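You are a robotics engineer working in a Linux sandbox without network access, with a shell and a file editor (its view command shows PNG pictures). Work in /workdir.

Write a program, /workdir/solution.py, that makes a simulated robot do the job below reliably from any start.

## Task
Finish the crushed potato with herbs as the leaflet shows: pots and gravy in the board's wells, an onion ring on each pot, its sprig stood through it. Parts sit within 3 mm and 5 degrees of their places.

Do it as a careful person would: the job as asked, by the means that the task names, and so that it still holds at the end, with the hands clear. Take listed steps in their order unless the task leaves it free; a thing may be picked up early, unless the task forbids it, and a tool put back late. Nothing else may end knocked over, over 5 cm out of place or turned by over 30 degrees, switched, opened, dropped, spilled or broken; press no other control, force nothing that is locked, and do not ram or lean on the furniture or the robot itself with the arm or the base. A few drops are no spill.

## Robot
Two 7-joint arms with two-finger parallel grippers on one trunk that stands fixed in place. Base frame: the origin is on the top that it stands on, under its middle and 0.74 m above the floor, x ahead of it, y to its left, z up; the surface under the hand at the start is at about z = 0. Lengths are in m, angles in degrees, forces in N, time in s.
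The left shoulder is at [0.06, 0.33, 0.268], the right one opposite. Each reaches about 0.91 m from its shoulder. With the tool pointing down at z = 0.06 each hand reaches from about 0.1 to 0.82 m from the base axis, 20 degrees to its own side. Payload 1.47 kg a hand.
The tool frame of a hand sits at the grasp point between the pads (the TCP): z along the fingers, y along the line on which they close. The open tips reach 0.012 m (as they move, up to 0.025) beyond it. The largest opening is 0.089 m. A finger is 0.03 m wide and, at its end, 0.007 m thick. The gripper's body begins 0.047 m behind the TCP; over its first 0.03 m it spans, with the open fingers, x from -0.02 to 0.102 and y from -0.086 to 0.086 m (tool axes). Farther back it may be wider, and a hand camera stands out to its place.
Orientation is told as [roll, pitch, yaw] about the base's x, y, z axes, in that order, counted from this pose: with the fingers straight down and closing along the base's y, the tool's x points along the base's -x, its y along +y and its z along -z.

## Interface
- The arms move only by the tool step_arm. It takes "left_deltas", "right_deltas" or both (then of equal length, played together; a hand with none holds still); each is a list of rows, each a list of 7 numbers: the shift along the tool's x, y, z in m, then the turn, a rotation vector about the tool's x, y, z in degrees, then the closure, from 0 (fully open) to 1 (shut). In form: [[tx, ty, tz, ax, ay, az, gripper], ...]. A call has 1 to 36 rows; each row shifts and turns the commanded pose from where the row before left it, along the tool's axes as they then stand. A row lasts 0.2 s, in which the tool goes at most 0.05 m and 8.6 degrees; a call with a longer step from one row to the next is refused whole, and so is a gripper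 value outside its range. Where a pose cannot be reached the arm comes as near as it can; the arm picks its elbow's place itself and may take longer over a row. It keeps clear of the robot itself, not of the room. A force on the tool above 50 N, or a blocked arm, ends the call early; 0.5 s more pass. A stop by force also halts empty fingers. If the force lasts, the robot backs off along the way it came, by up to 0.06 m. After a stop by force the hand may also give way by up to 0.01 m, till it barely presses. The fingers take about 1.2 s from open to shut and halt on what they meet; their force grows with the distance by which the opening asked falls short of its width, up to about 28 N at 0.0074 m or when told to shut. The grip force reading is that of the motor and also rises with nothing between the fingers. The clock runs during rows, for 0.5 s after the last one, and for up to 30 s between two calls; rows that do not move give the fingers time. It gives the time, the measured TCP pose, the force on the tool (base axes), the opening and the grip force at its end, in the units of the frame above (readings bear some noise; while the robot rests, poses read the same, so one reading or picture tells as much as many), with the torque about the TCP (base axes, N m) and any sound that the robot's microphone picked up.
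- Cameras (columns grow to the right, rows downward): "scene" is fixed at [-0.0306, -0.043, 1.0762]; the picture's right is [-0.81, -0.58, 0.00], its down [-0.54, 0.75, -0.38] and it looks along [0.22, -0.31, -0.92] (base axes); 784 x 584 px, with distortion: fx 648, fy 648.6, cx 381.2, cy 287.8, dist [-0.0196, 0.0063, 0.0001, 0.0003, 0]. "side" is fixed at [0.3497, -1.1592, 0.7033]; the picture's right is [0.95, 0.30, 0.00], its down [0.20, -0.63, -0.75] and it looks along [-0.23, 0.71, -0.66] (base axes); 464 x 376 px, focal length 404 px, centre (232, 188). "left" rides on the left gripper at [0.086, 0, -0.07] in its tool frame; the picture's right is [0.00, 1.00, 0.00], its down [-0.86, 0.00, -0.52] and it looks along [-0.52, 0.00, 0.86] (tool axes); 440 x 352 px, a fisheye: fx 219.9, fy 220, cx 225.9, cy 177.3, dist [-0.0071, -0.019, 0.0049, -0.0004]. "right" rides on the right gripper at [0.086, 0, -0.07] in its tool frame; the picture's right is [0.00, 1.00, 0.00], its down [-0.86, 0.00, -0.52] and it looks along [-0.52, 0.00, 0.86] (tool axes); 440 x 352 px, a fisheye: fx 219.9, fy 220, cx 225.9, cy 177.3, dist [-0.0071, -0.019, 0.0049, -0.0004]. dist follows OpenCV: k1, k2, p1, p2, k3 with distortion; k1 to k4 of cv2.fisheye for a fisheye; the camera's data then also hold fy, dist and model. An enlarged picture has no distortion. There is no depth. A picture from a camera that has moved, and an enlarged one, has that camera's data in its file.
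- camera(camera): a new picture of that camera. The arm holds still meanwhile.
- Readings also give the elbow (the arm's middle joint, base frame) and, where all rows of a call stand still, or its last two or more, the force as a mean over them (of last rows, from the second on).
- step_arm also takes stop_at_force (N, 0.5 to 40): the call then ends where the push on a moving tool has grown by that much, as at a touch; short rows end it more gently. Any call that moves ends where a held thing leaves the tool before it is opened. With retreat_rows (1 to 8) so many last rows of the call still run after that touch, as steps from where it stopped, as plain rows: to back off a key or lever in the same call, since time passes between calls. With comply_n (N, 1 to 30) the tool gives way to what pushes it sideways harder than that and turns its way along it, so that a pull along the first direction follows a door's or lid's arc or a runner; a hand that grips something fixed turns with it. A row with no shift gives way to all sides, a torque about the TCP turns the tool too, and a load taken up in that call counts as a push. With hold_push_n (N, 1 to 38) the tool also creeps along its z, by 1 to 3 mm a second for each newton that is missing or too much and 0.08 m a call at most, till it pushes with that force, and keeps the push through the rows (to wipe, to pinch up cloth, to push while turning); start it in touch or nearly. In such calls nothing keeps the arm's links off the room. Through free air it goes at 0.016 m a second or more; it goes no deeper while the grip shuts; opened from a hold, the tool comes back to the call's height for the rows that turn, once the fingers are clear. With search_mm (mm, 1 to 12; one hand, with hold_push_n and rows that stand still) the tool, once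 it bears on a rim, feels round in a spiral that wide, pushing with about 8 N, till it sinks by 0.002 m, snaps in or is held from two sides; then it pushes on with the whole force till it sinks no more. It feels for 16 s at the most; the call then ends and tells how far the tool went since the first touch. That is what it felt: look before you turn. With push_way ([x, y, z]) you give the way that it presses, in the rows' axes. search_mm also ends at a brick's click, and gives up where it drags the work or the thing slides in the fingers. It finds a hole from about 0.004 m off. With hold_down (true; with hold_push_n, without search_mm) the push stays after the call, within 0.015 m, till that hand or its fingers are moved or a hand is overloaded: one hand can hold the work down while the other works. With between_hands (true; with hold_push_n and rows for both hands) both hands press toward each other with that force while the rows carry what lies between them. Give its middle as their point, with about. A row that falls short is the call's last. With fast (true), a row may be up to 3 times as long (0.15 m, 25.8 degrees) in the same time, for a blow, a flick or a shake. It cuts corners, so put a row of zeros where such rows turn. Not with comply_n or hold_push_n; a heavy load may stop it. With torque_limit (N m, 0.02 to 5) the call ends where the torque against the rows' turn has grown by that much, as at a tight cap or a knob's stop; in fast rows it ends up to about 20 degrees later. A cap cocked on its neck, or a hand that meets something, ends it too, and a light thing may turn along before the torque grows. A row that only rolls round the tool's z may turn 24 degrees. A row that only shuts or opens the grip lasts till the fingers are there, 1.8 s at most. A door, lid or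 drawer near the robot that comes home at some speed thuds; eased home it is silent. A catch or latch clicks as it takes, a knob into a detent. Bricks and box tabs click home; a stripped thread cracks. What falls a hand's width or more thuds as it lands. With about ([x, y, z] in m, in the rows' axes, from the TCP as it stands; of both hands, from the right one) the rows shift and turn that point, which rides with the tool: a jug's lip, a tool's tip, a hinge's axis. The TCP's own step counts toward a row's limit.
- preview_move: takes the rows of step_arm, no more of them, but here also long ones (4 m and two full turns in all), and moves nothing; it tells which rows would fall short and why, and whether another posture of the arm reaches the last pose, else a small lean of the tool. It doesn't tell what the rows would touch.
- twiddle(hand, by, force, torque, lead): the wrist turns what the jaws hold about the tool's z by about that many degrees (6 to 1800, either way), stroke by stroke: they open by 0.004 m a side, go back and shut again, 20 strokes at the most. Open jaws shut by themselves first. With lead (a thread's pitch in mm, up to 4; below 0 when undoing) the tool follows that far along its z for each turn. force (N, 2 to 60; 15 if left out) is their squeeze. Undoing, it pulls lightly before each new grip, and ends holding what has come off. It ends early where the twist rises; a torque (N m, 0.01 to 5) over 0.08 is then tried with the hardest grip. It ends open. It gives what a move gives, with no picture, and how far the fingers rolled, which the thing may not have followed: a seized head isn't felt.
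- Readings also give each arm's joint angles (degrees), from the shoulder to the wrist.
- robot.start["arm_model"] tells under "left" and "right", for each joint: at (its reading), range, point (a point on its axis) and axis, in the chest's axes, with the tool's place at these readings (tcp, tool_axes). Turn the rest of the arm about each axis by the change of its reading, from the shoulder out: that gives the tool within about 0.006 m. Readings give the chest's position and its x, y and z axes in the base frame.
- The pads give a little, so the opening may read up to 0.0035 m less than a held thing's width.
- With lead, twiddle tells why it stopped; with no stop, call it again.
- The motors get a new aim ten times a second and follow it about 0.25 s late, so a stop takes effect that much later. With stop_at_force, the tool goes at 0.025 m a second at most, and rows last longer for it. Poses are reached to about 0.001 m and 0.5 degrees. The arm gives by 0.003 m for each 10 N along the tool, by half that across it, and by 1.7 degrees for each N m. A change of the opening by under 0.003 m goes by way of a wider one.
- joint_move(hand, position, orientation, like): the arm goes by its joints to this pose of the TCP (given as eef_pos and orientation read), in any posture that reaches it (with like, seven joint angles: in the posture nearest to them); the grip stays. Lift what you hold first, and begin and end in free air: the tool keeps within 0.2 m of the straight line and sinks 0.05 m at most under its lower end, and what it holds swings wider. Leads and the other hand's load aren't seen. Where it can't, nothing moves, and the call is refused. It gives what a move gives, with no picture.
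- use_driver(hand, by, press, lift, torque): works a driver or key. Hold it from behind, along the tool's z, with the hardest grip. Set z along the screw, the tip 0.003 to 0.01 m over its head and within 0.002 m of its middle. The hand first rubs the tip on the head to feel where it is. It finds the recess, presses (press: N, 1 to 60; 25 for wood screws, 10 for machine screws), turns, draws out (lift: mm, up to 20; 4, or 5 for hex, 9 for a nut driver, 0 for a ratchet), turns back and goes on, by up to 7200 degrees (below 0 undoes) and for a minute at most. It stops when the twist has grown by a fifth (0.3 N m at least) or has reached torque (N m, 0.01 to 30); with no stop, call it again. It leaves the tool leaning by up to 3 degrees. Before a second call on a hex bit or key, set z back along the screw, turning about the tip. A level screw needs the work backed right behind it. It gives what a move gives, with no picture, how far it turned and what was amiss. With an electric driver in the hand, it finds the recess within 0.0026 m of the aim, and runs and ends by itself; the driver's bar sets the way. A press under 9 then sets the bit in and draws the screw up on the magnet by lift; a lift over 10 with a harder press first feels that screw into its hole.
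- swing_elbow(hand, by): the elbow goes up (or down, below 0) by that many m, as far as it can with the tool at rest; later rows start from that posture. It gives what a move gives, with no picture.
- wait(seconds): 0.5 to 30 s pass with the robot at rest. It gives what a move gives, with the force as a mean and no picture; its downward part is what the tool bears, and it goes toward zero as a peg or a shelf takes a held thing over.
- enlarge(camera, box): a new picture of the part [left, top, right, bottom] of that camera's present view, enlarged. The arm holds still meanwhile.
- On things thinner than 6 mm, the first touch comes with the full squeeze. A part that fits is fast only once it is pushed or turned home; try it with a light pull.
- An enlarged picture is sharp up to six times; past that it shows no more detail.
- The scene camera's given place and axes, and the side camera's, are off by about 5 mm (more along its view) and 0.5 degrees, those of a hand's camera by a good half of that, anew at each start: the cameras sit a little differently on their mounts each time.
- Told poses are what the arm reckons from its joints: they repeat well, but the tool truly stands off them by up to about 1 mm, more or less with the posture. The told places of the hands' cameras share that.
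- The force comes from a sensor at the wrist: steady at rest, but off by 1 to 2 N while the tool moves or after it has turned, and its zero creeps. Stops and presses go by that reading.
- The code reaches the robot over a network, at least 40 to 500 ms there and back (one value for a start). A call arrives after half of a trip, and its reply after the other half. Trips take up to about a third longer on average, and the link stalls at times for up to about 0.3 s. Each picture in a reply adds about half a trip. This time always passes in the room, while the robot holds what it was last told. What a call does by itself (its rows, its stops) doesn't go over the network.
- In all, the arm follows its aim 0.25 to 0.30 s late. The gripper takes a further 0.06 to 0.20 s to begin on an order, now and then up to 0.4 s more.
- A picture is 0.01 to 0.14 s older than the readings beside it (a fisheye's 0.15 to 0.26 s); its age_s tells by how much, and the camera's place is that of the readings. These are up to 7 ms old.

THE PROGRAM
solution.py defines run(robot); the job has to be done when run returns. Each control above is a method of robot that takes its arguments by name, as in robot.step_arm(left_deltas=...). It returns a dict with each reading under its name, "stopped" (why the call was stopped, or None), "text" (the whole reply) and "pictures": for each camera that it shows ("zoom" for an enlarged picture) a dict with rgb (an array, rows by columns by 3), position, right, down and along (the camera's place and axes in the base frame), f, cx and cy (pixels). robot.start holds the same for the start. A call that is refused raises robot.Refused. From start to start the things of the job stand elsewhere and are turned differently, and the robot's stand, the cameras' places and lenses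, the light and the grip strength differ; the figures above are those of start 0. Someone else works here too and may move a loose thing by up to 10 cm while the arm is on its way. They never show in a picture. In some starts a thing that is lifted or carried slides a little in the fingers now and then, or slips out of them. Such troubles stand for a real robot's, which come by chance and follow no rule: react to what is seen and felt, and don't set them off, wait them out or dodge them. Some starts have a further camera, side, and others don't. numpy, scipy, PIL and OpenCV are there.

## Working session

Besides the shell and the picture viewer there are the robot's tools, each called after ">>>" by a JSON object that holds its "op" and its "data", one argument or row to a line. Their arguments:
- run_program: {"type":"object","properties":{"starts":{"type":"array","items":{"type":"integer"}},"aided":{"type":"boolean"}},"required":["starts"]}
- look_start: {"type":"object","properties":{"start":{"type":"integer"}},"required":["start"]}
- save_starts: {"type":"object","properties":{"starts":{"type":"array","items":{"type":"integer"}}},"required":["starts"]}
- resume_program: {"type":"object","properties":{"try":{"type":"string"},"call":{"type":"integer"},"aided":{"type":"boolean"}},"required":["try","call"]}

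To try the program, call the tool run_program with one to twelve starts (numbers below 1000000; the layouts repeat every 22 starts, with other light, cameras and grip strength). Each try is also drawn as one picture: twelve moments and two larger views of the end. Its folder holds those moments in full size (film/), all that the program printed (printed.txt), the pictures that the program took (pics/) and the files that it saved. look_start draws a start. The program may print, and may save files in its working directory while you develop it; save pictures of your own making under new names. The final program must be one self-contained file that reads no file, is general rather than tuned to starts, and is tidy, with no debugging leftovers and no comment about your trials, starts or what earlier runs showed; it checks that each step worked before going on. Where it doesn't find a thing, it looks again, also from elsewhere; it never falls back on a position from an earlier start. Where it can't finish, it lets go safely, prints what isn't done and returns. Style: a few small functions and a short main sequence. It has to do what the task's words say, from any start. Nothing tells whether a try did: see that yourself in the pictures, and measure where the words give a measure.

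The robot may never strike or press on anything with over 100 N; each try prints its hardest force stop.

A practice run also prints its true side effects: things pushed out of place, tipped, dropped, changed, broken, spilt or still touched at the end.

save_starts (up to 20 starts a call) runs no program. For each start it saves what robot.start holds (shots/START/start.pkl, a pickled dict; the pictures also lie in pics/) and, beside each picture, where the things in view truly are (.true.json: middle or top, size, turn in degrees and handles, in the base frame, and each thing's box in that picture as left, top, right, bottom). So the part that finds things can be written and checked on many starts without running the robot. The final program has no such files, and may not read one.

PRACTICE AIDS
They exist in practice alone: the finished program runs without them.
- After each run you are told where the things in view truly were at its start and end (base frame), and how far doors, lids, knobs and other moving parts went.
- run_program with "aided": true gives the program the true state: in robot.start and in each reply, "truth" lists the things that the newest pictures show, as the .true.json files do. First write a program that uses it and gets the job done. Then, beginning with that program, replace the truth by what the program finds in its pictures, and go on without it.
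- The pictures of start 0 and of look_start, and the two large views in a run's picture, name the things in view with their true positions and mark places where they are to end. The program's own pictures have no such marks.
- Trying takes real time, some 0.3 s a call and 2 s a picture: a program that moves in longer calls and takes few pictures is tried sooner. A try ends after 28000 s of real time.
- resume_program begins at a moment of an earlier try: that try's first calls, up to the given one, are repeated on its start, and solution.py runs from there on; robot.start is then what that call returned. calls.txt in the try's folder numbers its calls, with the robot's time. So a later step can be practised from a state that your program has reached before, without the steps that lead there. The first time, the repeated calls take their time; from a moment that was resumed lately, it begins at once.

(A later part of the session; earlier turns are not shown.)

```bash
cd /workdir && cat src/d_view.py src/e_fit.py src/f_arm.py
```

```text
# ---------------------------------------------------------------- pictures

class View:
    """A picture, the camera's pose, and balls for whatever may stand in the line of sight."""

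    def __init__(self, picture, pose, slack=.0007):
        self.picture, self.pose, self.eye, self.screen = picture, pose, pose[:3, 3], np.zeros((0, 4))
        self.slip, self.slack = np.zeros(2), slack  # its known shift in pixels, and the doubt left in metres

    def project(self, points):
        p, d = self.picture, (points - self.eye) @ self.pose[:3, :3]
        if p.get("model") == "fisheye":
            angle = np.minimum(np.arctan2(norm(d[..., :2])[..., None], d[..., 2:]), 1.6)
            flat = unit(d[..., :2]) * angle * np.polyval([*p["dist"][::-1], 1], angle ** 2)
        else:
            flat = d[..., :2] / np.maximum(d[..., 2:], 1e-3)
        return flat * [p["f"], p.get("fy", p["f"])] + [p["cx"] - .5, p["cy"] - .5] + self.slip

    def shows(self, points):
        size = np.array(self.picture["rgb"].shape[1::-1])
        inside = (abs(self.project(points) - size / 2) < size / 2 - 5).all(1)
        return inside & (unit(points - self.eye) @ self.pose[:3, 2] > .52) & ~hidden(self.eye, points, self.screen)

    @cached_property
    def slopes(self):
        """For twelve directions, how fast the colour changes and how much that is like an edge (0 to 1)."""
        tone = np.log(cv2.GaussianBlur(self.picture["rgb"].astype("f4"), (0, 0), 1) + 20)
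        tone += 1.5 * (tone - tone.mean(2, keepdims=True))
        dy, dx = np.gradient(tone, axis=(0, 1))
        slope = np.array([norm(x * dx + y * dy) for x, y, _ in circle(1, 0, 24)[:12].tolist()])
        return slope, slope / (slope + np.roll(slope, 6, 0) + 2 * np.median(slope) + .003)


def hidden(eye, points, screen):
    """Which points have one of the balls between them and the eye."""
    to_ball = screen[:, :3] - eye
    along = unit(points - eye) @ to_ball.T
    miss = (to_ball ** 2).sum(1) - along ** 2
    return ((miss < screen[:, 3] ** 2) & (along > .04) & (along < norm(points - eye)[:, None] - .004)).any(1)


# ---------------------------------------------------------------- measuring

SEEN, SURE = .45, .8  # shares of its outline that must show for a thing to count as seen, and as seen beyond doubt


def outline(edges, eye):
    """The points of these edges that show from the eye, and their tangents."""
    points, tangent, out, radius, low, high = np.split(np.vstack(edges), [3, 6, 9, 10, 11], 1)
    across = unit(np.cross(tangent, eye - points))
    facing = (np.cross(across, tangent) * out).sum(1, keepdims=True)
    points = points + radius * across * np.sign((across * out).sum(1, keepdims=True))
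    return np.stack([points, points + .0005 * tangent])[:, ((facing >= low) & (facing <= high))[:, 0]]


def trace(view, pose, line):
    """An outline's pixels, their normals, and the nearest of the twelve directions."""
    pixels, ahead = view.project(apply(pose, line))
    normals = unit(ahead - pixels)[:, ::-1] * [1, -1]
    return pixels, normals, np.rint(bearing(normals) / 15).astype(int) % 12


def slide_search(view, poses, line, pivot, span):
    """For each pose, the best score of its outline when slid over the picture, and that slide."""
    step = int(span / 11) + 1
    slides = lattice(*[np.arange(-11, 12) * step] * 2).astype(int)
    maps = np.array([cv2.dilate(m, np.ones((step + 1 | 1,) * 2)) for m in view.slopes[1]])
    maps = np.pad(maps, [(0, 0), (1, 1), (1, 1)])
    home = view.project(apply(poses[0], pivot))
    for pose in poses:
        pixels, _, way = trace(view, pose, line[:, ::1 + len(line[0]) // 120])
        back = home - view.project(apply(pose, pivot))
        u, v = np.clip(np.rint(pixels + back + 1).astype(int) + slides[:, None], 0, np.array(maps.shape[:0:-1]) - 1).T
        scores = maps[way[:, None], v, u].mean(0) - .1 * (norm(slides) / span) ** 2
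        yield scores.max(), *(back + slides[scores.argmax()])


def nearest_edges(view, pose, line, span):
    """How many pixels along its normal each point of an outline has to go to an edge, and how clear that is."""
    pixels, normals, way = trace(view, pose, line)
    steps = np.arange(-int(2 * span) - 2, int(2 * span) + 3)
    u, v = (pixels + steps[:, None, None] * normals).T
    slope, clear = (map_coordinates(m, [way[:, None] + 0 * u, v, u], order=1) for m in view.slopes)
    before, here, after = slope[:, :-2], slope[:, 1:-1], slope[:, 2:]
    clear = clear[:, 1:-1] * (here > before) * (here >= after)
    exact = steps[1:-1] + (after - before) / np.maximum(4 * here - 2 * before - 2 * after, 1e-6)
    best = np.arange(len(u)), (clear ** 2 / (1 + (steps[1:-1] / span) ** 2)).argmax(1)
    return exact[best], clear[best]


def fit(views, kind, pose, frame, doubt, screen=np.zeros((0, 4)), floor=-1):
    """The pose at which a thing's outline lies on the views' edges, and the share of it that does.

    doubt tells how far the thing may be off along and about the axes of the frame.
    Nothing shows behind the screen or below the floor; the share is NaN if that leaves nothing to see.
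    Each view may be shifted by its slack, and keeps that shift if the fit is good.
    """
    def moved(x):
        size = np.diag(1 + x[6] * kind.stretch * np.array([1, 1, 1, 0]))
        return frame @ shift(x[:3] * doubt[:3]) @ twist(x[3:6] * doubt[3:]) @ size @ between(frame, pose)

    def visible(view, T):
        line = outline(kind.edges, apply(np.linalg.inv(T), view.eye))
        points = apply(T, line[0])
        return line[:, view.shows(points) & (points[:, 2] > floor) & ~hidden(view.eye, points, screen)]

    views = [view for view in views if len(visible(view, pose)[0]) > 15]
    if not views:
        return pose, np.nan
    lines, slips = [visible(view, pose) for view in views], np.array([view.slip for view in views])
    scales = np.array([view.picture["f"] / ((frame[:3, 3] - view.eye) @ view.pose[:3, 2]) for view in views])
    slacks = np.array([[view.slack] for view in views]) * scales[:, None]

    tries = np.r_[np.zeros((1, 7)), np.random.default_rng(0).normal(size=(120, 7))]
    found = np.array([list(slide_search(view, list(map(moved, tries)), line, between(pose, frame)[:3, 3],
                                        2.5 * (max(doubt[:3]) + view.slack) * scale))
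                      for view, line, scale in zip(views, lines, scales)])
    best = (found[..., 0].mean(0) - .004 * (tries ** 2).sum(1)).argmax()
    x = np.r_[tries[best], (found[:, best, 1:] / slacks).ravel()]

    for span in (5, 4, 3, 2, 2, 1.5, 1.5, 1.5):
        A, b, hits = [np.eye(len(x))], [-x], []
        for i, view in enumerate(views):
            view.slip = slips[i] + x[7 + 2 * i:9 + 2 * i] * slacks[i]
            line, noise = visible(view, moved(x)), np.hypot(.5, kind.rough * scales[i])
            pixels, normals, _ = trace(view, moved(x), line)
            miss, clear = nearest_edges(view, moved(x), line, span * noise)
            J = np.zeros((len(miss), len(x)))
            J[:, 7 + 2 * i:9 + 2 * i] = normals * slacks[i]
            for k, dx in enumerate(np.eye(7) * 1e-3):
                J[:, k] = ((view.project(apply(moved(x[:7] + dx), line[0])) - pixels) * normals).sum(1) * 1e3
            weight = .5 * clear / np.hypot(noise, 2 * miss ** 2 / (span * noise) / span)
            A.append(J * weight[:, None])
            b.append(miss * weight)
            hits.extend((abs(miss) < 1.5 * noise) & (clear > .5))
        x = x + np.linalg.lstsq(np.vstack(A), np.concatenate(b), rcond=None)[0]

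    share = sum(hits) / max(len(hits), 20) * (abs(x).max() < 4.5)
    for view, slip in zip(views, slips):
        view.slip, view.slack = (view.slip, .0002) if share > SEEN else (slip, view.slack)
    return moved(np.r_[x[:6], 0]), share


# ---------------------------------------------------------------- one arm

class Arm:
    def __init__(self, robot, hand):
        self.robot, self.hand, self.side = robot, hand, 1 if hand == "left" else -1
        self.closure, self.mount, self.shunned = 0., MOUNT, []
        self.errand = self.load = None  # the move that it is on, and the balls of what it holds
        self.read(robot.start)
        self.offset = (self.tool @ MOUNT)[:3, 3] - robot.camera(camera=hand)["pictures"][hand]["position"]

    def read(self, reply):
        """Keep the readings of a reply and tell why the call stopped, if it did."""
        roll, pitch, yaw = reply[self.hand + "_orientation"]
        self.tool = shift(reply[self.hand + "_eef_pos"]) @ turn(2, yaw) @ turn(1, pitch) @ turn(0, roll) @ turn(1, 180)
        self.joints = np.array(reply[self.hand + "_joint angles"])
        self.opening = reply[self.hand + "_grip_width"]
        return reply["stopped"]

    def play(self, rows, **options):
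        for i in range(0, len(rows), 36):
            deltas = [[*map(float, row), self.closure] for row in rows[i:i + 36]]
            stopped = self.read(self.robot.step_arm(**{self.hand + "_deltas": deltas}, **options))
            if stopped:
                return stopped

    def glide(self, goal, touch=None):
        """Go in a straight line; with touch (N), slowly and only until something is met."""
        step = between(self.tool, goal)
        n = int(max(norm(step[:3, 3]) / (.003 if touch else .02), norm(spin(step)) / 5)) + 1
        rows = [np.r_[step[:3, 3] @ twist(spin(step) * i / n)[:3, :3], spin(step)] / n for i in range(n)]
        return self.play(rows, **({"stop_at_force": touch} if touch else {}))

    def go(self, goal):
        stopped = self.glide(goal)
        if stopped or norm((goal - self.tool)[:3, 3]) > .004 or norm(spin(between(goal, self.tool))) > 2:
            raise Setback(stopped or f"the {self.hand} arm fell short")

    def rise(self, height):
        self.glide(shift(height * Z) @ self.tool)

    def grip(self, opening):
        self.closure = float(1 - opening / OPEN)
        self.play(np.zeros((2, 6)))

    def holds(self, width):
        return self.closure == 1 and abs(self.opening - width) < min(.007, .8 * width)

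    def swing(self, joints, halvings=2):
        """Go to a posture by the joints, in halves where it is refused as a whole; tell what stopped it."""
        goal = forward(self.side, joints)[0]
        angles = Rotation.from_matrix((goal @ turn(1, 180))[:3, :3]).as_euler("xyz", degrees=True)
        try:
            return self.read(self.robot.joint_move(hand=self.hand, position=goal[:3, 3].tolist(),
                                                   orientation=angles.tolist(), like=joints.tolist()))
        except self.robot.Refused as why:
            if not halvings:
                return str(why)
        return self.swing((self.joints + joints) / 2, halvings - 1) or self.swing(joints, halvings - 1)

    def shape(self, joints=None, opening=None):
        """The tool's pose and balls round the fingers, the hand, its load and the links, in this order."""
        tool, links = forward(self.side, self.joints if joints is None else joints)
        hand = hand_balls(self.opening if opening is None else opening)
        return tool, np.r_[apply(tool, hand if self.load is None else np.r_[hand, self.load]), links]

    def calibrate(self, views):
        """Find how the camera really sits on the hand from its open fingers, and correct the views."""
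        own = [View(view.picture, MOUNT, slack=1e-5) for view in views]
        error, share = fit(own, FINGERS, np.eye(4), np.eye(4), np.array([.003, .003, .004, .3, .3, .3]))
        before, self.mount = self.mount, between(error, MOUNT) if share > SEEN else self.mount
        for view in views:
            view.pose[:] = view.pose @ between(before, self.mount)

    def view(self, points=None):
        """A picture from the hand's camera, enlarged round the points if any are given."""
        picture = self.robot.start["pictures"][self.hand]
        if points is None:
            picture = self.robot.camera(camera=self.hand)["pictures"][self.hand]
        else:
            size = np.array(picture["rgb"].shape[1::-1])
            pixels = View(picture, self.tool @ self.mount).project(points)
            corners = np.clip(pixels.min(0) - 18, 0, size - 30), np.clip(pixels.max(0) + 18, 30, size)
            picture = self.robot.enlarge(camera=self.hand, box=np.ravel(corners).astype(int).tolist())["pictures"]["zoom"]
        told = shift(picture["position"] + self.offset)
        told[:3, :3] = np.c_[picture["right"], picture["down"], picture["along"]]
        return View(picture, told @ between(MOUNT, self.mount))
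```

```bash
cd /workdir && cat src/g_plan.py src/h_look.py
```

```text
# ---------------------------------------------------------------- planning

HOVER, SLACK, AWKWARD = .07, .016, 5.5
FINGER_BALLS, UPPER_BALLS, FORE_BALLS = 18, 6, 9
FRINGE = [0, 0, 0, .003]  # closes the gaps between a hand's balls to sight


class Cell:
    """The two arms, the pose of every thing as last seen, and the parts seen to sit right."""

    def __init__(self, robot):
        self.arms, self.poses, self.done = [Arm(robot, "left"), Arm(robot, "right")], {}, set()
        self.random = np.random.default_rng(0)

    def other(self, arm):
        return self.arms[arm is self.arms[0]]

    def place(self, name):
        return self.poses[BASE[name]] @ shift(SEAT[name])

    def is_placed(self, name):
        """Whether the part was last known to stand at its place, however exactly."""
        return name in self.done or ({name, BASE[name]} <= set(self.poses) and lean(self.poses[name]) < 35
                                     and norm((self.poses[name] - self.place(name))[:3, 3]) < .012)

    def bodies(self, *but):
        return np.vstack([TRUNK, KEEP_OUT] + [apply(T, KINDS[n].body) for n, T in self.poses.items() if n not in but])

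    def obstacles(self, arm, *but, parked=False):
        """The things, the other arm with the berth it needs, and whatever may stand beside the job."""
        other = np.r_[self.other(arm).shape(PARKED if parked else None)[1], TRUNK[TRUNK[:, 1] * arm.side < -.1]]
        ys = [T[1, 3] for T in self.poses.values()] or [-1, 1]
        beyond = np.r_[min(ys) - np.arange(.36, 1, .12), max(ys) + np.arange(.36, 1, .12)]
        return np.r_[self.bodies(*but), other[other[:, 2] > .04] + [0, 0, 0, .035],
                     balls(lattice(np.arange(0, .7, .12), beyond, [.1]), .14)]


def clearance(shape, obstacles):
    """Room between an arm's balls and the obstacles, the table, the wall and its own upper arm."""
    hand, upper, fore = np.split(shape, [-UPPER_BALLS - FORE_BALLS, -FORE_BALLS])
    moving = np.r_[hand, fore]
    return min(gap(moving, obstacles), gap(hand, upper),
               (moving[:, 2] - moving[:, 3]).min(), FARTHEST - (moving[:, 0] + moving[:, 3]).max())


def crowding(arm, joints, opening, obstacles, room):
    """What it costs to come this near to the obstacles; the fingertips may come nearer than the rest."""
    fingers, rest = np.split(arm.shape(joints, opening)[1], [FINGER_BALLS])
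    near, far = gap(fingers, obstacles), clearance(rest, obstacles)
    if near < room - .004 or far < room or (fingers[:, 2] < fingers[:, 3]).any():
        return np.inf
    return 200 * max(0, .005 - near) + 2500 * max(0, .03 - far) ** 2


def reach(arm, tool, opening, obstacles, room=.005):
    """The cost and joint angles of the easiest posture that is clear at this tool pose."""
    q = postures(arm.side, tool)
    for joints in q[np.argsort(strain(q))[:2]]:
        cost = strain(joints) + crowding(arm, joints, opening, obstacles, room)
        if cost < np.inf:
            return cost + 2 * sum(abs(joints - failed).max() < 25 for failed in arm.shunned), joints
    return np.inf, None


def reach_down(arm, tool, opening, obstacles):
    """The cost of coming straight down to this tool pose, and the posture from which to begin."""
    cost, low = reach(arm, tool, opening, obstacles)
    q = postures(arm.side, shift(HOVER * Z) @ tool) if cost < np.inf else []
    if not len(q):
        return np.inf, None
    extra = (norm(q - low) / 70) ** 2 + strain(q) / 4 + ((180 - lean(tool)) / 50) ** 2
    high = q[extra.argmin()]
    return cost + extra.min() + crowding(arm, high, opening, obstacles, .005) / 2, high


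def waypoints(arm, a, b):
    """Postures round the way from a to b: the tool higher or aside, the arm drawn up, or the joints out of step."""
    first, last = arm.shape(a)[0], arm.shape(b)[0]
    for share, lift in lattice([0, .3, .7, 1], [0, .04, .11, .22]):
        tool = shift(share * (last - first)[:3, 3] + lift * Z) @ first @ twist(share * spin(between(first, last)))
        out = (tool[:3, 3] - shoulder(arm.side)) * [1, 1, 0]
        for aside in (0 * X, .2 * unit(out) - .6 * out, .1 * X, -.1 * X, .1 * Y, -.1 * Y):
            options = postures(arm.side, shift(aside) @ tool)
            if len(options):
                yield options[(norm(options - a - share * (b - a)) + 30 * strain(options)).argmin()]
    for share, back, bend in lattice([0, .5, 1], [-15, -45], [130, 100]):
        for end in (a, b):
            yield np.r_[a[0] + share * (b - a)[0], back, 0, bend, end[4:]]
    for shares in np.random.default_rng(0).random((80, 8)):
        joints = a + shares[:7] * (b - a)
        joints[1] += shares[7] * (-50 - joints[1])
        yield joints


def route(arm, goal, obstacles, level, berth=.02):
    """Postures that lead clear of everything to the goal; with level, without tipping the load further."""
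    nodes = np.array([arm.joints, goal, PARKED, *waypoints(arm, arm.joints, goal)])
    tools, shapes = zip(*map(arm.shape, nodes))
    room = np.array([clearance(shape, obstacles) - .003 for shape in shapes[:2]])

    def clear(q):
        tool, shape = arm.shape(q)
        return (clearance(shape, obstacles) > min(berth, *(room + abs(q - nodes[:2]).max(1) / 2500))
                and tool[2, :3] @ tools[0][2, :3] >= np.cos(np.radians(level)))

    usable, heights = np.array([clear(q) for q in nodes]), np.array(tools)[:, 2, 3]
    costs = (25 + cdist(nodes, nodes) + 400 * np.maximum.outer(heights, heights)) * np.outer(usable, usable)
    for _ in range(600):
        toward_goal = shortest_path(costs, indices=1, return_predecessors=True)[1]
        path = [0]
        while toward_goal[path[-1]] >= 0:
            i, j = path[-1], toward_goal[path[-1]]
            if not all(map(clear, np.linspace(nodes[i], nodes[j], int(norm(nodes[i] - nodes[j]) / 3) + 2))):
                costs[i, j] = costs[j, i] = 0
                costs[[k for k in (i, j) if k > 1]] *= 1.1
                break
            path.append(j)
        if path[-1] == 1:
            return nodes[path[1:]]
    if berth > .01:
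        return route(arm, goal, obstacles, level, berth / 2)
    raise Setback(f"no clear way for the {arm.hand} arm")


def legs(arm, a, b):
    """Stops between two postures, so close that the tool goes nearly straight and a load tips little."""
    track = np.array([forward(arm.side, q)[0][:3] for q in np.linspace(a, b, 9)])
    bulge = abs(track - np.linspace(track[0], track[-1], 9))[..., 3]
    gentle = arm.closure < 1 or (track[:, 2, :3] @ track[0, 2, :3]).min() > np.cos(np.radians(20))
    if gentle and (bulge < [.08, .08, .025]).all() and abs(a - b)[:6].max() < 80:
        return [b]
    return legs(arm, a, (a + b) / 2) + legs(arm, (a + b) / 2, b)


def travel(cell, arm, goal, *but, level=180):
    if abs(goal - arm.joints).max() < 3:
        return
    arm.shunned.append(goal)
    for stop in route(arm, goal, cell.obstacles(arm, *but), level):
        for joints in legs(arm, arm.joints, stop):
            stopped = arm.swing(joints)
            if stopped or abs(arm.shape()[1] - arm.shape(joints)[1]).max() > .08:
                raise Setback(stopped or f"the {arm.hand} arm took another posture")
    arm.shunned.pop()


def park(cell, arm):
    if norm(arm.tool[:3, 3] - arm.shape(PARKED)[0][:3, 3]) > .02:
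        travel(cell, arm, PARKED)


def grasps(kind, pose):
    """Tool poses in the part's frame that hold it as it lies, each with a penalty."""
    options = lattice(np.arange(0, 360, 15), np.arange(-40, 41, 10), [0, 1] if kind is RING else [0])
    if lean(pose) > 35:
        options = lattice(bearing(pose[2]) + np.array([0, 180, -15, 15, 165, 195]), np.arange(-150, 151, 7.5), [0, 1])
    for roll, tilt, scant in options:
        grasp = shift(kind.hold * Z) @ attitude(roll, tilt)
        up = (pose @ grasp)[2]
        pitch = np.degrees(np.arctan2(up[0], -up[2]))
        inward, below = .015 * max(0, 1 - abs(pitch) / 40), kind.below
        if scant:
            inward, below = (inward + .008, below) if kind is RING else (inward, below / 2)
        if abs(pitch) < (35 if scant and kind is RING else 62):
            low_side = -1 if pitch > 0 else 1
            corner = np.array([.015 * low_side, 0, fingertip(kind.width)])
            contact = corner + apply(turn(1, -pitch), [-low_side * inward, 0, -below])
            yield 1.5 * scant + 6 * abs(up[1]) + (kind is RING) * (pitch / 22) ** 2, grasp @ shift(-contact)


@dataclass
class Move:
    """How to bring a part to a pose: the arm, its grasp, and the postures above both ends."""
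    name: str
    cost: float = np.inf
    arm: Arm = None
    grasp: np.ndarray = None
    width: float = 0
    opening: float = OPEN
    pick: np.ndarray = None
    place: np.ndarray = None
    goal: np.ndarray = None
    final: bool = True


COST = attrgetter("cost")


def surroundings(cell, arm, name, pose):
    """The obstacles to handling a part at this pose; the fingers may come close to what bears it."""
    obstacles, body = cell.obstacles(arm, name, parked=True), apply(pose, KINDS[name].body)
    obstacles[obstacles[:, 2:].sum(1) < (body[:, 2] - body[:, 3]).min() + .003, 2] -= .004
    return obstacles


def pickups(cell, name, pose, limit=np.inf, slack=SLACK):
    """The ways to take the part up from this pose, cheapest first; in a tight spot, with the fingers barely open."""
    kind, moves = KINDS[name], []
    options = [(penalty, grasp, kind.width) for penalty, grasp in grasps(kind, pose)]
    for hold in (.01, .03) if kind in SPRIGS and lean(pose) > 35 else ():
        stem = replace(kind, width=.0035, hold=hold, below=.005)
        options += [(penalty + 6, grasp, stem.width) for penalty, grasp in grasps(stem, pose) if penalty < 1.5]
    for arm in cell.arms:
        obstacles = surroundings(cell, arm, name, pose)
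        for penalty, grasp, width in options:
            if penalty < limit:
                cost, joints = reach_down(arm, pose @ grasp, width + slack, obstacles)
                moves.append(Move(name, cost + penalty, arm, grasp, width, width + slack, joints))
    moves = sorted((move for move in moves if move.cost < np.inf), key=COST)
    return moves if moves or slack < SLACK else pickups(cell, name, pose, limit, SLACK / 3)


def plan(cell, name, moves, goal):
    """The cheapest of these pickups together with a way to put the part down at the goal."""
    kind, best, known = KINDS[name], Move(name), {}
    free = not kind.keyed and lean(goal) < 35
    obstacles = {arm: surroundings(cell, arm, name, goal) for arm in cell.arms}
    for move in moves:
        if move.cost >= best.cost:
            break
        key = move.arm, move.width, *move.grasp[2 if free else slice(3), :3].round(3).ravel()
        if key not in known:
            known[key] = min((reach_down(move.arm, goal @ yaw @ move.grasp, move.width + SLACK, obstacles[move.arm])
                              for yaw in turn(2, np.arange(0, 360 if free else 1, 15))), key=itemgetter(0))
        if move.cost + known[key][0] < best.cost:
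            best = replace(move, cost=move.cost + known[key][0], place=known[key][1], goal=goal)
    return best


def free_spots(cell, name):
    """A few spots on the top, well apart, that have room round them and are near the part."""
    bodies, here = cell.bodies(name), cell.poses[name][:3, 3]
    spots = lattice(np.arange(.14, .5, .03), cell.poses["leaflet"][1, 3] + np.arange(-.36, .4, .03), [0])
    spots = spots[apply(np.linalg.inv(cell.poses["leaflet"]), spots)[:, 1] < 0]
    room = (cdist(spots + .03 * Z, bodies[:, :3]) - bodies[:, 3]).min(1)
    for _ in range(5):
        best = np.argmax(np.minimum(room, .1) - .08 * norm(spots - here) - (room < .05))
        if room[best] >= .05:
            yield shift(spots[best])
        room[norm(spots - spots[best]) < .15] = -1


def stopover(cell, name, moves):
    """A move to a free spot from which the part's place is easy to reach, at the cost of both."""
    kind, bodies, best = KINDS[name], cell.bodies(name), Move(name)
    rests = turn(2, [bearing(cell.place(name)[:, 0])])
    if kind in SPRIGS:
        rests = (shift(kind.width / 2 * Z) @ turn(2, np.arange(0, 360, 60)) @ turn(1, 90)
                 @ turn(2, 180 - bearing(cell.poses[name][2])) @ shift(-kind.hold * Z))
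    for spot in free_spots(cell, name):
        for rest in spot @ rests:
            move = plan(cell, name, moves[:40], rest) if gap(apply(rest, kind.body), bodies) > .02 else Move(name)
            if move.cost + 2 < best.cost:
                move.cost += 1 + min(50, plan(cell, name, pickups(cell, name, rest, limit=1), cell.place(name)).cost)
                best = min(best, move, key=COST)
    return replace(best, final=False)


def choose_move(cell, name, direct=False):
    moves = pickups(cell, name, cell.poses[name])
    move = plan(cell, name, moves, cell.place(name))
    if move.cost > AWKWARD and not direct:
        move = min(move, stopover(cell, name, moves), key=COST)
    return move


def viewpoint(cell, arm, points, dislike, but):
    """A clear posture from which the camera sees the points; dislike rates the direction to the camera."""
    aims = [(0, -.12, .19), (0, -.12, .27), (-.7, -.15, .23), (.7, -.15, .23), (0, -.5, .23),
            (-.7, -.15, .34), (.7, -.15, .34), (0, -.5, .34)]
    options = []
    for heading, tilt in lattice(np.arange(0, 360, 20), [-40, -20, 0, 20, 45]):
        for right, down, distance in aims:
            lens = attitude(heading, tilt) @ MOUNT
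            sight = lens[:3, :3] @ unit(np.array([right, down, 1]))
            tool = shift(points.mean(0) - distance * sight - lens[:3, 3]) @ attitude(heading, tilt)
            options.append((dislike(-sight) + 12 * distance + .5 * cell.random.random(), tool))
    obstacles, screen = cell.obstacles(arm), np.r_[cell.bodies(*but), cell.other(arm).shape()[1] + FRINGE]
    least, best = np.inf, None
    for penalty, tool in sorted(options, key=itemgetter(0)):
        if penalty > least:
            break
        cost, joints = reach(arm, tool, arm.opening, obstacles, room=.025)
        if cost < np.inf:
            cost += penalty + abs(joints - arm.joints)[:6].max() / 100
            cost += 10 * hidden((tool @ MOUNT)[:3, 3], points, screen).mean()
            if cost < least:
                least, best = cost, joints
    if best is None:
        raise Setback("no place to look from")
    return best


# ---------------------------------------------------------------- looking

LEVEL = np.array([.002, .002, .0003, .1, .1, .3])  # the doubt about a thing that stands flat


def extent(cell, name):
    return apply(cell.poses[name], KINDS[name].body)


def round_seat(cell, name):
    return apply(cell.place(name), [[0, 0, .02, .034]])


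def snap(cell, arm, bodies):
    """An enlarged view of these balls from where the arm stands."""
    view = arm.view(np.vstack([bodies[:, :3] + bodies[:, 3:] * d for d in np.r_[np.eye(3), -np.eye(3)]]))
    view.screen = np.vstack([apply(a.tool, hand_balls(a.opening)[:-4] + FRINGE) for a in cell.arms])
    return view


def measure(cell, name, views, *doubts, frame=None, held=False):
    """Correct a thing's pose by one fit for each doubt, if it is seen; tell what share of its outline is."""
    kind, others = KINDS[name], [extent(cell, other) for other in cell.poses if other not in (name, "leaflet")]
    for doubt in doubts:
        pose = cell.poses[name]
        screen = np.vstack([*others, apply(pose, kind.body[-2:]) if kind in SPRIGS else TRUNK])
        in_hole = not held and lean(pose) < 35 and pose[2, 3] > .003
        pose, share = fit(views, kind, pose, pose @ shift(kind.hold / 2 * Z) if frame is None else frame,
                          np.array(doubt), screen, pose[2, 3] + kind.sunk if in_hole else -1)
        if share > SEEN:
            cell.poses[name] = pose
    return share


def go_to_see(cell, arm, name, slant, before=None):
    """Bring the camera to a slant above a thing, and well to the side of an earlier view."""
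    kind, pose = KINDS[name], cell.poses[name]
    points = apply(pose, kind.body[3:8, :3] if kind in SPRIGS else circle(.012, kind.hold, 8))

    def dislike(direction):
        cost = ((np.degrees(np.arccos(direction[2])) - slant) / 12) ** 2
        if before:
            a, b = (unit(np.cross(pose[:3, 2], d)) for d in (direction, before.eye - points.mean(0)))
            cost += 5 * (a @ b) ** 4
        return cost

    travel(cell, arm, viewpoint(cell, arm, points, dislike, [name, BASE[name], *RINGS]))


def two_views(cell, arm, name, bodies, before=None):
    slant = 60 if KINDS[name] in SPRIGS and lean(cell.poses[name]) < 35 else 26
    views = [before]
    for _ in range(2):
        go_to_see(cell, arm, name, slant, views[-1])
        views.append(snap(cell, arm, bodies))
    return views[1:]


def gauge_round(cell, name, views):
    """Fit a round part as last known; if that leaves doubt, also turned, higher, lower and tipped."""
    kind, most, best = KINDS[name], 0, cell.poses[name]
    top = best @ shift(kind.height * Z)
    doubts = [.004, .004, .002, 7, 7, .01], [.001, .001, .001, 1, 1, 100 if kind.keyed else .01]
    tipped = [twist(tilt * way) for tilt in (16, 32) for way in circle(1, 0, tilt // 3)]
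    for guess in [*turn(2, [0, 120, 240] if kind.keyed else [0]), shift(.012 * Z), shift(-.012 * Z), *tipped]:
        if most < SURE:
            cell.poses[name] = top @ guess @ shift(-kind.height * Z)
            share = measure(cell, name, [copy(view) for view in views], *doubts)
            if share > most + .04:
                most, best = share, cell.poses[name]
    cell.poses[name] = shift(-best[2, 3] * (best[2, 3] < .0025) * Z) @ pointed(best, Z) if lean(best) < 4 else best
    return most


def gauge_sprig(cell, name, views):
    pose = cell.poses[name]
    if cell.is_placed(name):  # it tips about the middle of its hole, so the stem's offset above the ring tells its lean
        place = cell.poses[name] = cell.place(name)
        doubts = ([.0004, .0004, .0002, tip, tip, .01] for tip in (4, 1.5))
        return measure(cell, name, views, *doubts, frame=place @ shift(BORE / 2 * Z))
    if lean(pose) < 35:
        return measure(cell, name, views, [.003, .003, .0002, 1.5, 1.5, .01])
    mosaic, crown = Mosaic(views), apply(pose, LOOKS[name].middle)
    cell.poses[name] = max((mosaic.match(LOOKS[name], *crown, tilt) for tilt in (90, 120)), key=itemgetter(1))[0]
    return measure(cell, name, views, [.003, .003, .005, 5, 5, .01], [.002, .002, .002, 2, 2, .01])


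def inspect(cell, arm, name):
    """Measure a part from two sides; where it is at its place, measure it against what it sits on."""
    kind, pose, bodies = KINDS[name], cell.poses[name], extent(cell, name)
    at_place = cell.is_placed(name)
    if at_place:
        bodies = np.r_[round_seat(cell, name), bodies[:7] if kind in SPRIGS else bodies]
    elif kind in SPRIGS and lean(pose) > 35:
        bodies = balls(apply(pose, kind.hold * Z) + circle(kind.hold, 0, 12), .003)
    park(cell, cell.other(arm))
    views = two_views(cell, arm, name, bodies)
    if at_place and not measure(cell, BASE[name], views, LEVEL, frame=cell.place(name)) > SEEN:
        raise Setback(f"the {BASE[name]} is not where it was")
    if not (gauge_sprig if kind in SPRIGS else gauge_round)(cell, name, views) > SEEN:
        raise Setback(f"the {name} is not where it was")


def recheck(cell, arm, name):
    if measure(cell, name, [snap(cell, arm, extent(cell, name))], [.0007, .0007, .0003, .3, .3, .5]) < .7 * SEEN:
        raise Setback(f"the {name} has been moved")


def sight_in_hand(cell, arm, name, watched, looseness):
    """Measure the held part and its seat in one frame; if watched, with the other hand's camera too."""
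    bodies = extent(cell, name), round_seat(cell, name)
    part, seat = (snap(cell, arm, each) for each in bodies)
    part.slack = seat.slack = .0002
    views = [part] if measure(cell, BASE[name], [seat], LEVEL, frame=cell.place(name)) > SEEN else []
    if watched or not views:
        with suppress(Setback):
            others = two_views(cell, cell.other(arm), name, np.vstack(bodies), part)
            if measure(cell, BASE[name], others, LEVEL / (10 if views else 1), frame=cell.place(name)) > SEEN:
                views += others
                measure(cell, "board", others, LEVEL, frame=cell.place(name))
    grip = shift(apply(cell.poses[name], KINDS[name].hold * Z)) @ turn(2, bearing(arm.tool[:, 1]) - 90)
    return measure(cell, name, views, looseness * np.array([.0015, .0005, .002, 2, 4, 2]), frame=grip, held=True) > SEEN


def seated(cell, name, share):
    """Whether a part, as last measured, is within this share of the tolerances."""
    kind, error = KINDS[name], between(cell.place(name), cell.poses[name])
    middle = kind.height / 2 * Z
    offset = (apply(error, middle) - middle) * [1, 1, .5]
    angle = norm(spin(error)) if kind.keyed else lean(error)
    limits = (.0024, 6) if kind is RING else (.003, 4.6)  # a ring's lumps blur both its middle and its lean
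    return norm(offset) < share * limits[0] and angle < share * limits[1]
```

```bash
cd /workdir && cat src/i_survey.py src/j_job.py
```

```text
# ---------------------------------------------------------------- finding

PITCH, CORNER, SIZE = .004, np.array([-.15, -1]), np.array([198, 500])
GRID = np.c_[CORNER + PITCH * lattice(*map(range, SIZE)), np.zeros(SIZE.prod())].reshape(*SIZE, 3)
LOW = ["top", "slate"]
CLEAR, FAINT = .42, .25  # scores at which a thing counts as found on the first look and on the second

# Bounds on brightness, red against green and green against blue, as logarithms relative to the bare top.
COLOURS = {"potato": (-.45, .25, -.01, .13, .16, .45), "wood": (-.8, -.12, .12, .33, .17, .5),
           "brown": (-1.25, -.7, .2, .45, .24, .6), "paper": (-.3, .3, -.06, .08, -.04, .12),
           "red": (-2.5, -.5, .46, 1.5, -.02, .42), "blue": (-2, -.4, -.28, .12, -.45, -.08),
           "black": [(-1.7, -.6, -.04, .16, -.06, .11), (-2.5, -1.2, .1, .45, .01, .3)],  # on the top or on wood
           "gravy": [(-2.5, -.9, .35, 1.4, .04, .38), (-1.3, 0, .035, .45, -.04, .16)],  # dull or glaring
           "green": (-2.2, -.4, -.7, -.1, .52, 1.2), "grey-green": (-2.2, -.5, -.6, .04, .09, .55),
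           "pale green": (-1.6, 0, -.5, -.025, .07, .9), "purple": (-2.5, -.8, .14, 1, -.7, -.06),
           "pale purple": (-2.2, -.25, .06, 1, -.6, .01)}


@dataclass
class Looks:
    """How a thing looks from afar: a patch of colour, and marks (colour, weight, points) round it."""
    colour: str
    middle: np.ndarray
    radius: float
    rests: list  # how it may stand or lie: (what may bear it, height of the patch, tilt)
    marks: list


def patch(colour, length, width, height):
    inside = lattice(np.linspace(-1, 1, 12), np.linspace(-1, 1, 5), [1])
    border = inside[abs(inside[:, :2]).max(1) == 1]
    return Looks(colour, height * Z, length / 3, [(LOW, height, 0)],
                 [(colour, 1, np.r_[inside, border, border] * [length / 2 - .004, width / 2 - .004, height]),
                  (colour, -.7, border * [length / 2 + .008, width / 2 + .008, height])])


def disc(colour, radii, height, floors, weight, *marks):
    return Looks(colour, height * Z, radii[-1], [(bearers, floor + height, 0) for bearers, floor in floors],
                 [(colour, weight, np.vstack([circle(r, height, 12) for r in radii])),
                  (colour, -weight, circle(radii[-1] + .011, height, 16)), *marks])


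def herb(colour, weight, stem, kind):
    crown, low = kind.body[-4:, :3], kind.width / 2
    middle = crown.mean(0)
    leaves = np.vstack([circle(low / 4, z, 4) for z in np.linspace(crown[0, 2] - .004, crown[-1, 2] + .004, 5)])
    floors = (LOW, .002), (["board", "stand"], .03), (POTS + RINGS, .069)
    rests = [(bearers, floor + low, tilt) for bearers, floor in floors for tilt in (90, 120)]
    return Looks(colour, middle, .014, rests + [(["stand"], middle[2] + .006, 0), (POTS + RINGS, middle[2] + .038, 0)],
                 [(colour, weight, leaves), (colour, -weight, circle(.03, middle[2], 8)), (stem, .6, kind.body[:7, :3])])


ABOVE = patch("brown", .137, .045, 0).marks  # the leaflet's picture of the board from above
ON_SHEET = turn(0, 60) @ shift([.1265, .0635, 0])
FLOORS = (LOW, 0), (["board"], .018), (["board"], .03)
GLAZES, WALL = ("red", "blue", "black"), np.r_[circle(.027, .024, 16), circle(.027, .035, 16)]
LOOKS = {"board": patch("wood", .36, .12, .03),
         "leaflet": Looks("brown", ON_SHEET[:3, 3], .04, [(LOW, ON_SHEET[2, 3], 0)],
                          [("brown", .7, apply(ON_SHEET, ABOVE[0][2])), ("paper", .3, apply(ON_SHEET, ABOVE[1][2])),
                           ("brown", .3, apply(ON_SHEET, ABOVE[0][2] / 2 - .152 * X))]),
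         "stand": patch("wood", .17, .05, .028),
         "slate": patch("black", .2, .075, .005),
         **{glaze + " pot": disc("potato", (.012, .021), .043, FLOORS, .44,
                                 (glaze, 1.5, WALL), (glaze, -1.5, circle(.018, .043, 12))) for glaze in GLAZES},
         "gravy": disc("gravy", (.005, .012), .058, FLOORS, 1.2),
         **{name: disc("tan", (.0145,), .009, [(LOW, .002), (["board", "stand"], .03), (POTS, .063)], 1.4,
                       ("tan", -.8, circle(.003, .009, 4)))
            for name in RINGS},
         "parsley": herb("green", 2, "pale green", PARSLEY),
         "rosemary": herb("grey-green", 1.3, "tan", ROSEMARY),
         "basil": herb("purple", 1.3, "pale purple", BASIL)}
FALLEN = {glaze + " pot": Looks(glaze, .022 * Z, .025, [(["top"], .028, 90), (["board"], .055, 80)],
                                [(glaze, 1.2, POT.body[:, :3]), (glaze, -1.2, circle(.07, .022, 16)),
                                 ("potato", 2, circle(.015, .043, 12)), ("potato", -2, circle(.015, 0, 12))])
          for glaze in GLAZES}
# What shows in the colour of a thing sought later.
MIMICS = {"red pot": "gravy", "parsley": "grey-green", **dict.fromkeys(RINGS, "tan")}


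def grid_cell(points):
    return np.rint((points[..., :2] - CORNER) / PITCH).astype(int)


def colour_maps(view, top):
    """How much each pixel is of each colour; top holds points that mostly lie on the bare top."""
    rgb = cv2.GaussianBlur(view.picture["rgb"].astype("f4"), (0, 0), .6)
    white = rgb[tuple(view.project(top).astype(int).T[::-1])]
    white = np.median(white[white[:, 2] >= np.median(white[:, 2])], 0)
    r, g, b = np.log((rgb / white + .12) / 1.12).transpose(2, 0, 1)
    ridges = cv2.morphologyEx(rgb @ ((X - Z) / white), cv2.MORPH_TOPHAT, np.ones((7, 7)))
    features, sharpness = np.array([g, g, r - g, r - g, g - b, g - b]), np.float32([[[5, -5, 16, -16, 16, -16]]]).T
    depths = {name: ((features - np.float32(bounds).reshape(-1, 6, 1, 1)) * sharpness).min(1).max(0)
              for name, bounds in COLOURS.items()}
    depths["tan"] = np.float32(14 * ridges - 1)  # the colour of wood, but in narrow ridges
    return {name: np.clip(.5 + depth, 0, 1) for name, depth in depths.items()}


class Mosaic:
    """Wide views taken together."""

    def __init__(self, views):
        weights = np.array([[view.shows(row + .02 * Z) / norm(row - view.eye) ** 2 for row in GRID] for view in views])
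        self.maps = [colour_maps(view, GRID[w > w.max() / 2] + .02 * Z) for view, w in zip(views, weights)]
        self.views, self.weights = views, weights / (weights.sum(0) + 2)

    def share(self, colour, points):
        """The share of the views that see this colour at each point, the nearer ones counting more."""
        total, cells = np.zeros(points.shape[:-1]), np.clip(grid_cell(points), 0, SIZE - 1)
        for view, weight, maps in zip(self.views, self.weights[:, cells[..., 0], cells[..., 1]], self.maps):
            pixels = view.project(points[weight > 0])
            total[weight > 0] += weight[weight > 0] * map_coordinates(maps[colour], pixels.T[::-1], order=1)
        return total

    def erase(self, colour, bodies):
        for view, maps in zip(self.views, self.maps):
            for *centre, r in bodies[view.shows(bodies[:, :3])]:
                size = 3 + int(view.picture["f"] * r / norm(centre - view.eye))
                cv2.circle(maps[colour], view.project(centre).astype(int).tolist(), size, 0, -1)

    def spots(self, looks, ground):
        """Patches that may be the thing, where the ground is of a sort that bears it."""
        for bearers, height, tilt in looks.rests:
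            layer, possible = np.zeros(SIZE), np.isin(ground, bearers)
            layer[possible] = self.share(looks.colour, GRID[possible] + height * Z)
            blob = np.subtract(*(cv2.GaussianBlur(layer, (0, 0), k * looks.radius / PITCH) for k in (.8, 1.6)))
            for _ in range(4):
                spot = GRID.reshape(-1, 3)[blob.argmax()]
                yield blob.max(), *spot[:2], height, tilt
                blob[norm(GRID - spot) < 2 * looks.radius] = -1

    def match(self, looks, x, y, height, tilt):
        """The pose near this spot at which the marks agree best with the views, and its score."""
        best, steps = np.array([0, 0, 0, tilt]), np.array([looks.radius / 4, looks.radius / 4, 10, 12])
        for turns in (18, 2, 2, 2, 2):
            tilts = (-1, 0, 1) if tilt and turns < 18 else [0]
            tries = best + steps * lattice(range(-2, 3), range(-2, 3), range(-turns, turns + 1), tilts)
            poses = turn(1, tries[:, 3]) @ shift(-looks.middle)
            poses[:, :2, 3] += tries[:, :2]
            poses = shift([x, y, height]) @ turn(2, tries[:, 2]) @ poses
            scores = sum(weight * self.share(colour, np.einsum("nij,mj->nmi", poses[:, :3], balls(points, 1))).mean(1)
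                         for colour, weight, points in looks.marks)
            best, steps = tries[scores.argmax()], steps / 2
        return poses[scores.argmax()], scores.max() - .002 * best[3]

    def find(self, variants, ground):
        """The best pose and its score; later looks are tried only while the thing is not clearly found."""
        matches = []
        for looks in variants:
            if all(score < CLEAR for _, score in matches):
                matches += [self.match(looks, *spot[1:]) for spot in sorted(self.spots(looks, ground))[-7:]]
        return max(matches, key=itemgetter(1))


def ground_map(cell, but):
    """For each cell of the grid, the name of the topmost thing there; far beside the job, none."""
    names = sorted(set(cell.poses) - {but}, key=lambda name: extent(cell, name)[:, 2].max())
    middle = np.mean([T[1, 3] for name, T in cell.poses.items() if name in ("board", "leaflet")] or [0])
    ground = np.uint8(abs(GRID[..., 1] - middle) < .63)
    for i, name in enumerate(names, 2):
        for ball in extent(cell, name):
            cv2.circle(ground, grid_cell(ball)[::-1].tolist(), int(ball[3] / PITCH + 2), i, -1)
    return np.array(["", "top", *names])[ground]


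def orient_board(views, pose, before):
    """The wells tell the board's two ends apart; once known, it is not taken to have turned right round."""
    ends = [T for T in pose @ turn(2, [0, 180]) if before is None or T[:, 0] @ before[:, 0] >= 0]
    views = sorted(views, key=lambda view: norm(view.eye - pose[:3, 3]))[:5]
    fits = [(*fit(views, BOARD, T, T, 2 * LEVEL), T) for T in ends]
    fitted, share, rough = max(fits, key=itemgetter(1))
    return fitted if share > SEEN else rough


def find_all(cell, views, enough):
    """Replace the poses by those that these wide views show.

    Parts in their places hide each other, so they go with what they sit on until seen elsewhere or from nearby.
    """
    placed = [name for name in PARTS if cell.is_placed(name)]
    mosaic, before, cell.poses = Mosaic(views), cell.poses.get("board"), {}
    for name, looks in sorted(LOOKS.items(), key=lambda item: item[0] in placed):
        if name not in cell.done:
            variants = [looks, FALLEN[name]] if name in FALLEN and name not in placed else [looks]
            pose, score = mosaic.find(variants, ground_map(cell, name))
            if score > (CLEAR if name in placed else enough):
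                cell.poses[name] = orient_board(views, pose, before) if name == "board" else pose
        if name == "board" and name in cell.poses:
            for part in placed:
                cell.poses[part] = cell.place(part)
        for other in MIMICS.keys() & cell.poses:
            mosaic.erase(MIMICS[other], extent(cell, other))


def overview(cell, arm):
    """Wide views of the arm's half of the top, from other places each time."""
    park(cell, cell.other(arm))
    arm.grip(OPEN)
    views = []
    for station in [(.03, .64, 100), (.33, .66, 45), (.34, .43, 0), (.34, .2, 0), (.25, .04, -45)]:
        x, y, heading = station + cell.random.uniform(-1, 1, 3) * [.025, .03, 8]
        q = postures(arm.side, shift([x, arm.side * y, .3]) @ attitude(arm.side * heading, 10))
        with suppress(Setback):
            travel(cell, arm, q[strain(q).argmin()])
            views.append(arm.view())
            views[-1].screen = np.r_[TRUNK, arm.shape()[1], cell.other(arm).shape()[1]] + FRINGE
    arm.calibrate(views)
    return views


def survey(cell):
    """Find all things, looking again while one is missing."""
    views = []
    for enough in CLEAR, FAINT:
        views += [view for arm in cell.arms for view in overview(cell, arm)]
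        find_all(cell, views, enough)
        missing = [name for name in LOOKS if name not in cell.poses]
        if not missing:
            return
    if set(missing) - {"slate"}:
        raise Setback("not found: " + ", ".join(missing))


# ---------------------------------------------------------------- handling

def check_hold(arm):
    if not arm.holds(arm.errand.width):
        raise Setback(f"the {arm.errand.name} has slipped")


def release(arm):
    arm.grip(min(OPEN, arm.opening + SLACK) if arm.closure == 1 else arm.opening)
    arm.errand = arm.load = None
    arm.rise(HOVER)


def pick(cell, move):
    arm, name, kind = move.arm, move.name, KINDS[move.name]
    if not arm:
        raise Setback(f"the {name} is out of reach")
    park(cell, cell.other(arm))
    arm.grip(move.opening)
    travel(cell, arm, move.pick)
    if not cell.is_placed(name):
        recheck(cell, arm, name)
    arm.shunned += [move.pick, move.place]
    tool = cell.poses[name] @ move.grasp
    arm.go(shift(.85 * HOVER * Z) @ tool)
    touched = arm.glide(tool, touch=3.5)
    if norm((arm.tool - tool)[:3, 3]) < .004:
        if touched:
            arm.rise(.002)
        arm.grip(0)
    if not arm.holds(move.width):
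        release(arm)
        raise Setback(f"the fingers did not get the {name}")
    arm.errand, arm.load = move, apply(np.linalg.inv(move.grasp), kind.body)
    arm.rise(HOVER)
    check_hold(arm)


def carry(cell, move):
    arm, name = move.arm, move.name
    park(cell, cell.other(arm))
    travel(cell, arm, move.place, name, level=180 if KINDS[name] in SPRIGS else 12 + lean(cell.poses[name]))
    check_hold(arm)
    cell.poses[name] = arm.tool @ np.linalg.inv(move.grasp)


def lower(cell, arm, name, goal):
    """Let the held part down to the goal till it touches; tell whether it did so at the right height.

    What catches on the rim of its well is tried a little to each side.
    """
    kind, pose = KINDS[name], cell.poses[name]
    if not kind.keyed:
        goal = shift(goal[:3, 3] - pose[:3, 3]) @ pointed(pose, goal[:3, 2])
    tool = goal @ between(pose, arm.tool)
    high, low, rim = (.055, .042, .024) if kind in SPRIGS else (.03, .02, .014)
    for height in high, low:
        arm.go(shift(height * Z) @ tool)
    for nudge in [0 * X, *circle(.0011, 0, 4 * (kind in (POT, POURER)))]:
        touched = any(arm.glide(shift(nudge + height * Z) @ tool, touch=3.5) for height in (rim, -.006))
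        if not .005 < (arm.tool - tool)[2, 3] < rim:
            break
    cell.poses[name] = arm.tool @ between(tool, goal)
    return touched and (arm.tool - tool)[2, 3] < .005


def lean_on_rim(cell, arm, name):
    """Rest a stem against the mouth of its hole and press it down, so that it cannot topple when let go.

    The stem draws the pot back in its well and pushes it to the middle again, which makes the touch sure.
    """
    pose, hole, way = cell.poses[name], cell.place(name)[:3, 3], unit(arm.tool[:3, 1] * [1, 1, 0])
    middle = np.clip(cell.place(BASE[name])[:3, 3], hole - .001, hole + .001)
    foot = np.r_[middle[:2], pose[2, 3]] + (PLAY - BORE * SLOPE) * way
    tool = pointed(shift(foot - pose[:3, 3]) @ pose, unit(Z + SLOPE * way)) @ between(pose, arm.tool)
    for along, up in (-.0031, .0015), (-.0009, .0012), (.0001, -.0012):
        arm.glide(shift(along * way + up * Z) @ tool)


def put(cell, move):
    arm, name = move.arm, move.name
    carry(cell, move)
    if not move.final:
        lower(cell, arm, name, move.goal)
        return release(arm)
    for attempt, looseness in enumerate((1, 1.5, 3)):
        if sight_in_hand(cell, arm, name, attempt or KINDS[name] in SPRIGS, looseness) or looseness == 3:
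            hover = arm.tool
            if lower(cell, arm, name, cell.place(name)):
                if KINDS[name] in SPRIGS:
                    lean_on_rim(cell, arm, name)
                return release(arm)
            grasp = between(arm.tool, cell.poses[name])
            arm.glide(hover)
            check_hold(arm)
            cell.poses[name] = arm.tool @ grasp
    raise Setback(f"the {name} does not go down into its place")


def carry_aside(cell, move):
    """Take a held part over a free spot; a sprig may hang in any way, so it goes with the fingers down."""
    if KINDS[move.name] in SPRIGS:
        move = replace(move, grasp=shift(.08 * Z) @ attitude(0, 0))
    options = [plan(cell, move.name, [move], spot @ yaw)
               for spot in free_spots(cell, move.name) for yaw in turn(2, [0, 120, 240])]
    move = min([Move(move.name), *options], key=COST)
    if move.arm:
        carry(cell, move)


def free_hands(cell):
    """Set down what a hand still holds."""
    for arm in cell.arms:
        if arm.errand and arm.opening > .0007:
            with suppress(Setback):
                carry_aside(cell, arm.errand)
            arm.glide(shift(-arm.tool[2, 3] * Z) @ arm.tool, touch=3.5)
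            arm.rise(.002)
        if arm.errand:
            release(arm)


# ---------------------------------------------------------------- the job

def nearest_arm(cell, name):
    return cell.arms[int(cell.poses[name][1, 3] < 0)]


def next_move(cell):
    """Among the parts of the first unfinished step, the first that is easy to place, or else the least awkward."""
    todo, moves = [name for name in PARTS if name not in cell.done], []
    for name in todo:
        if STEP[name] == STEP[todo[0]] and all(move.cost > AWKWARD for move in moves):
            moves.append(choose_move(cell, name, direct=True))
    return min(moves, key=COST)


def uncover(cell, name):
    """Lay aside what sits on a part that has to be moved, or in its place."""
    for other in reversed(PARTS):
        apart = min(norm((cell.poses[other] - T)[:2, 3]) for T in (cell.poses[name], cell.place(name)))
        if other != name and STEP[other] >= STEP[name] and apart < .015:
            move = stopover(cell, other, pickups(cell, other, cell.poses[other]))
            cell.done.discard(other)
            pick(cell, move)
            put(cell, move)


def bring(cell, name, arm):
    """Move a part until it is seen to sit right."""
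    for share in (.9, .9, .95, .95, 1, 1, 1):
        inspect(cell, arm, name)
        if seated(cell, name, share):
            cell.done.add(name)
            for arm in cell.arms:
                arm.shunned.clear()
            return
        uncover(cell, name)
        move = choose_move(cell, name)
        pick(cell, move)
        put(cell, move)
        arm = move.arm
    raise Setback(f"the {name} does not come to sit right")


def plate(cell):
    """Bring all parts in the leaflet's order, then see that each still sits right."""
    while len(cell.done) < len(PARTS):
        move = next_move(cell)
        bring(cell, move.name, move.arm or nearest_arm(cell, move.name))
    for name in sorted(PARTS, key=lambda name: nearest_arm(cell, name).side):
        cell.done.remove(name)
        inspect(cell, nearest_arm(cell, name), name)
        if not seated(cell, name, 1.05):
            raise Setback(f"the {name} has shifted")
        cell.done.add(name)


def withdraw(cell):
    """End with both hands empty and clear."""
    free_hands(cell)
    for arm in cell.arms * 2:
        with suppress(Setback):
            park(cell, arm)


def run(robot):
    cell = Cell(robot)
    for arm in cell.arms:
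        arm.rise(max(0, .35 - arm.tool[2, 3]))
    for _ in range(12):
        try:
            free_hands(cell)
            survey(cell)
            plate(cell)
            break
        except (Setback, robot.Refused) as why:
            print("Setback:", why)
    withdraw(cell)
    undone = [name for name in PARTS if name not in cell.done]
    print("Not done: " + ", ".join(undone) if undone else "All parts sit in their places.")
```

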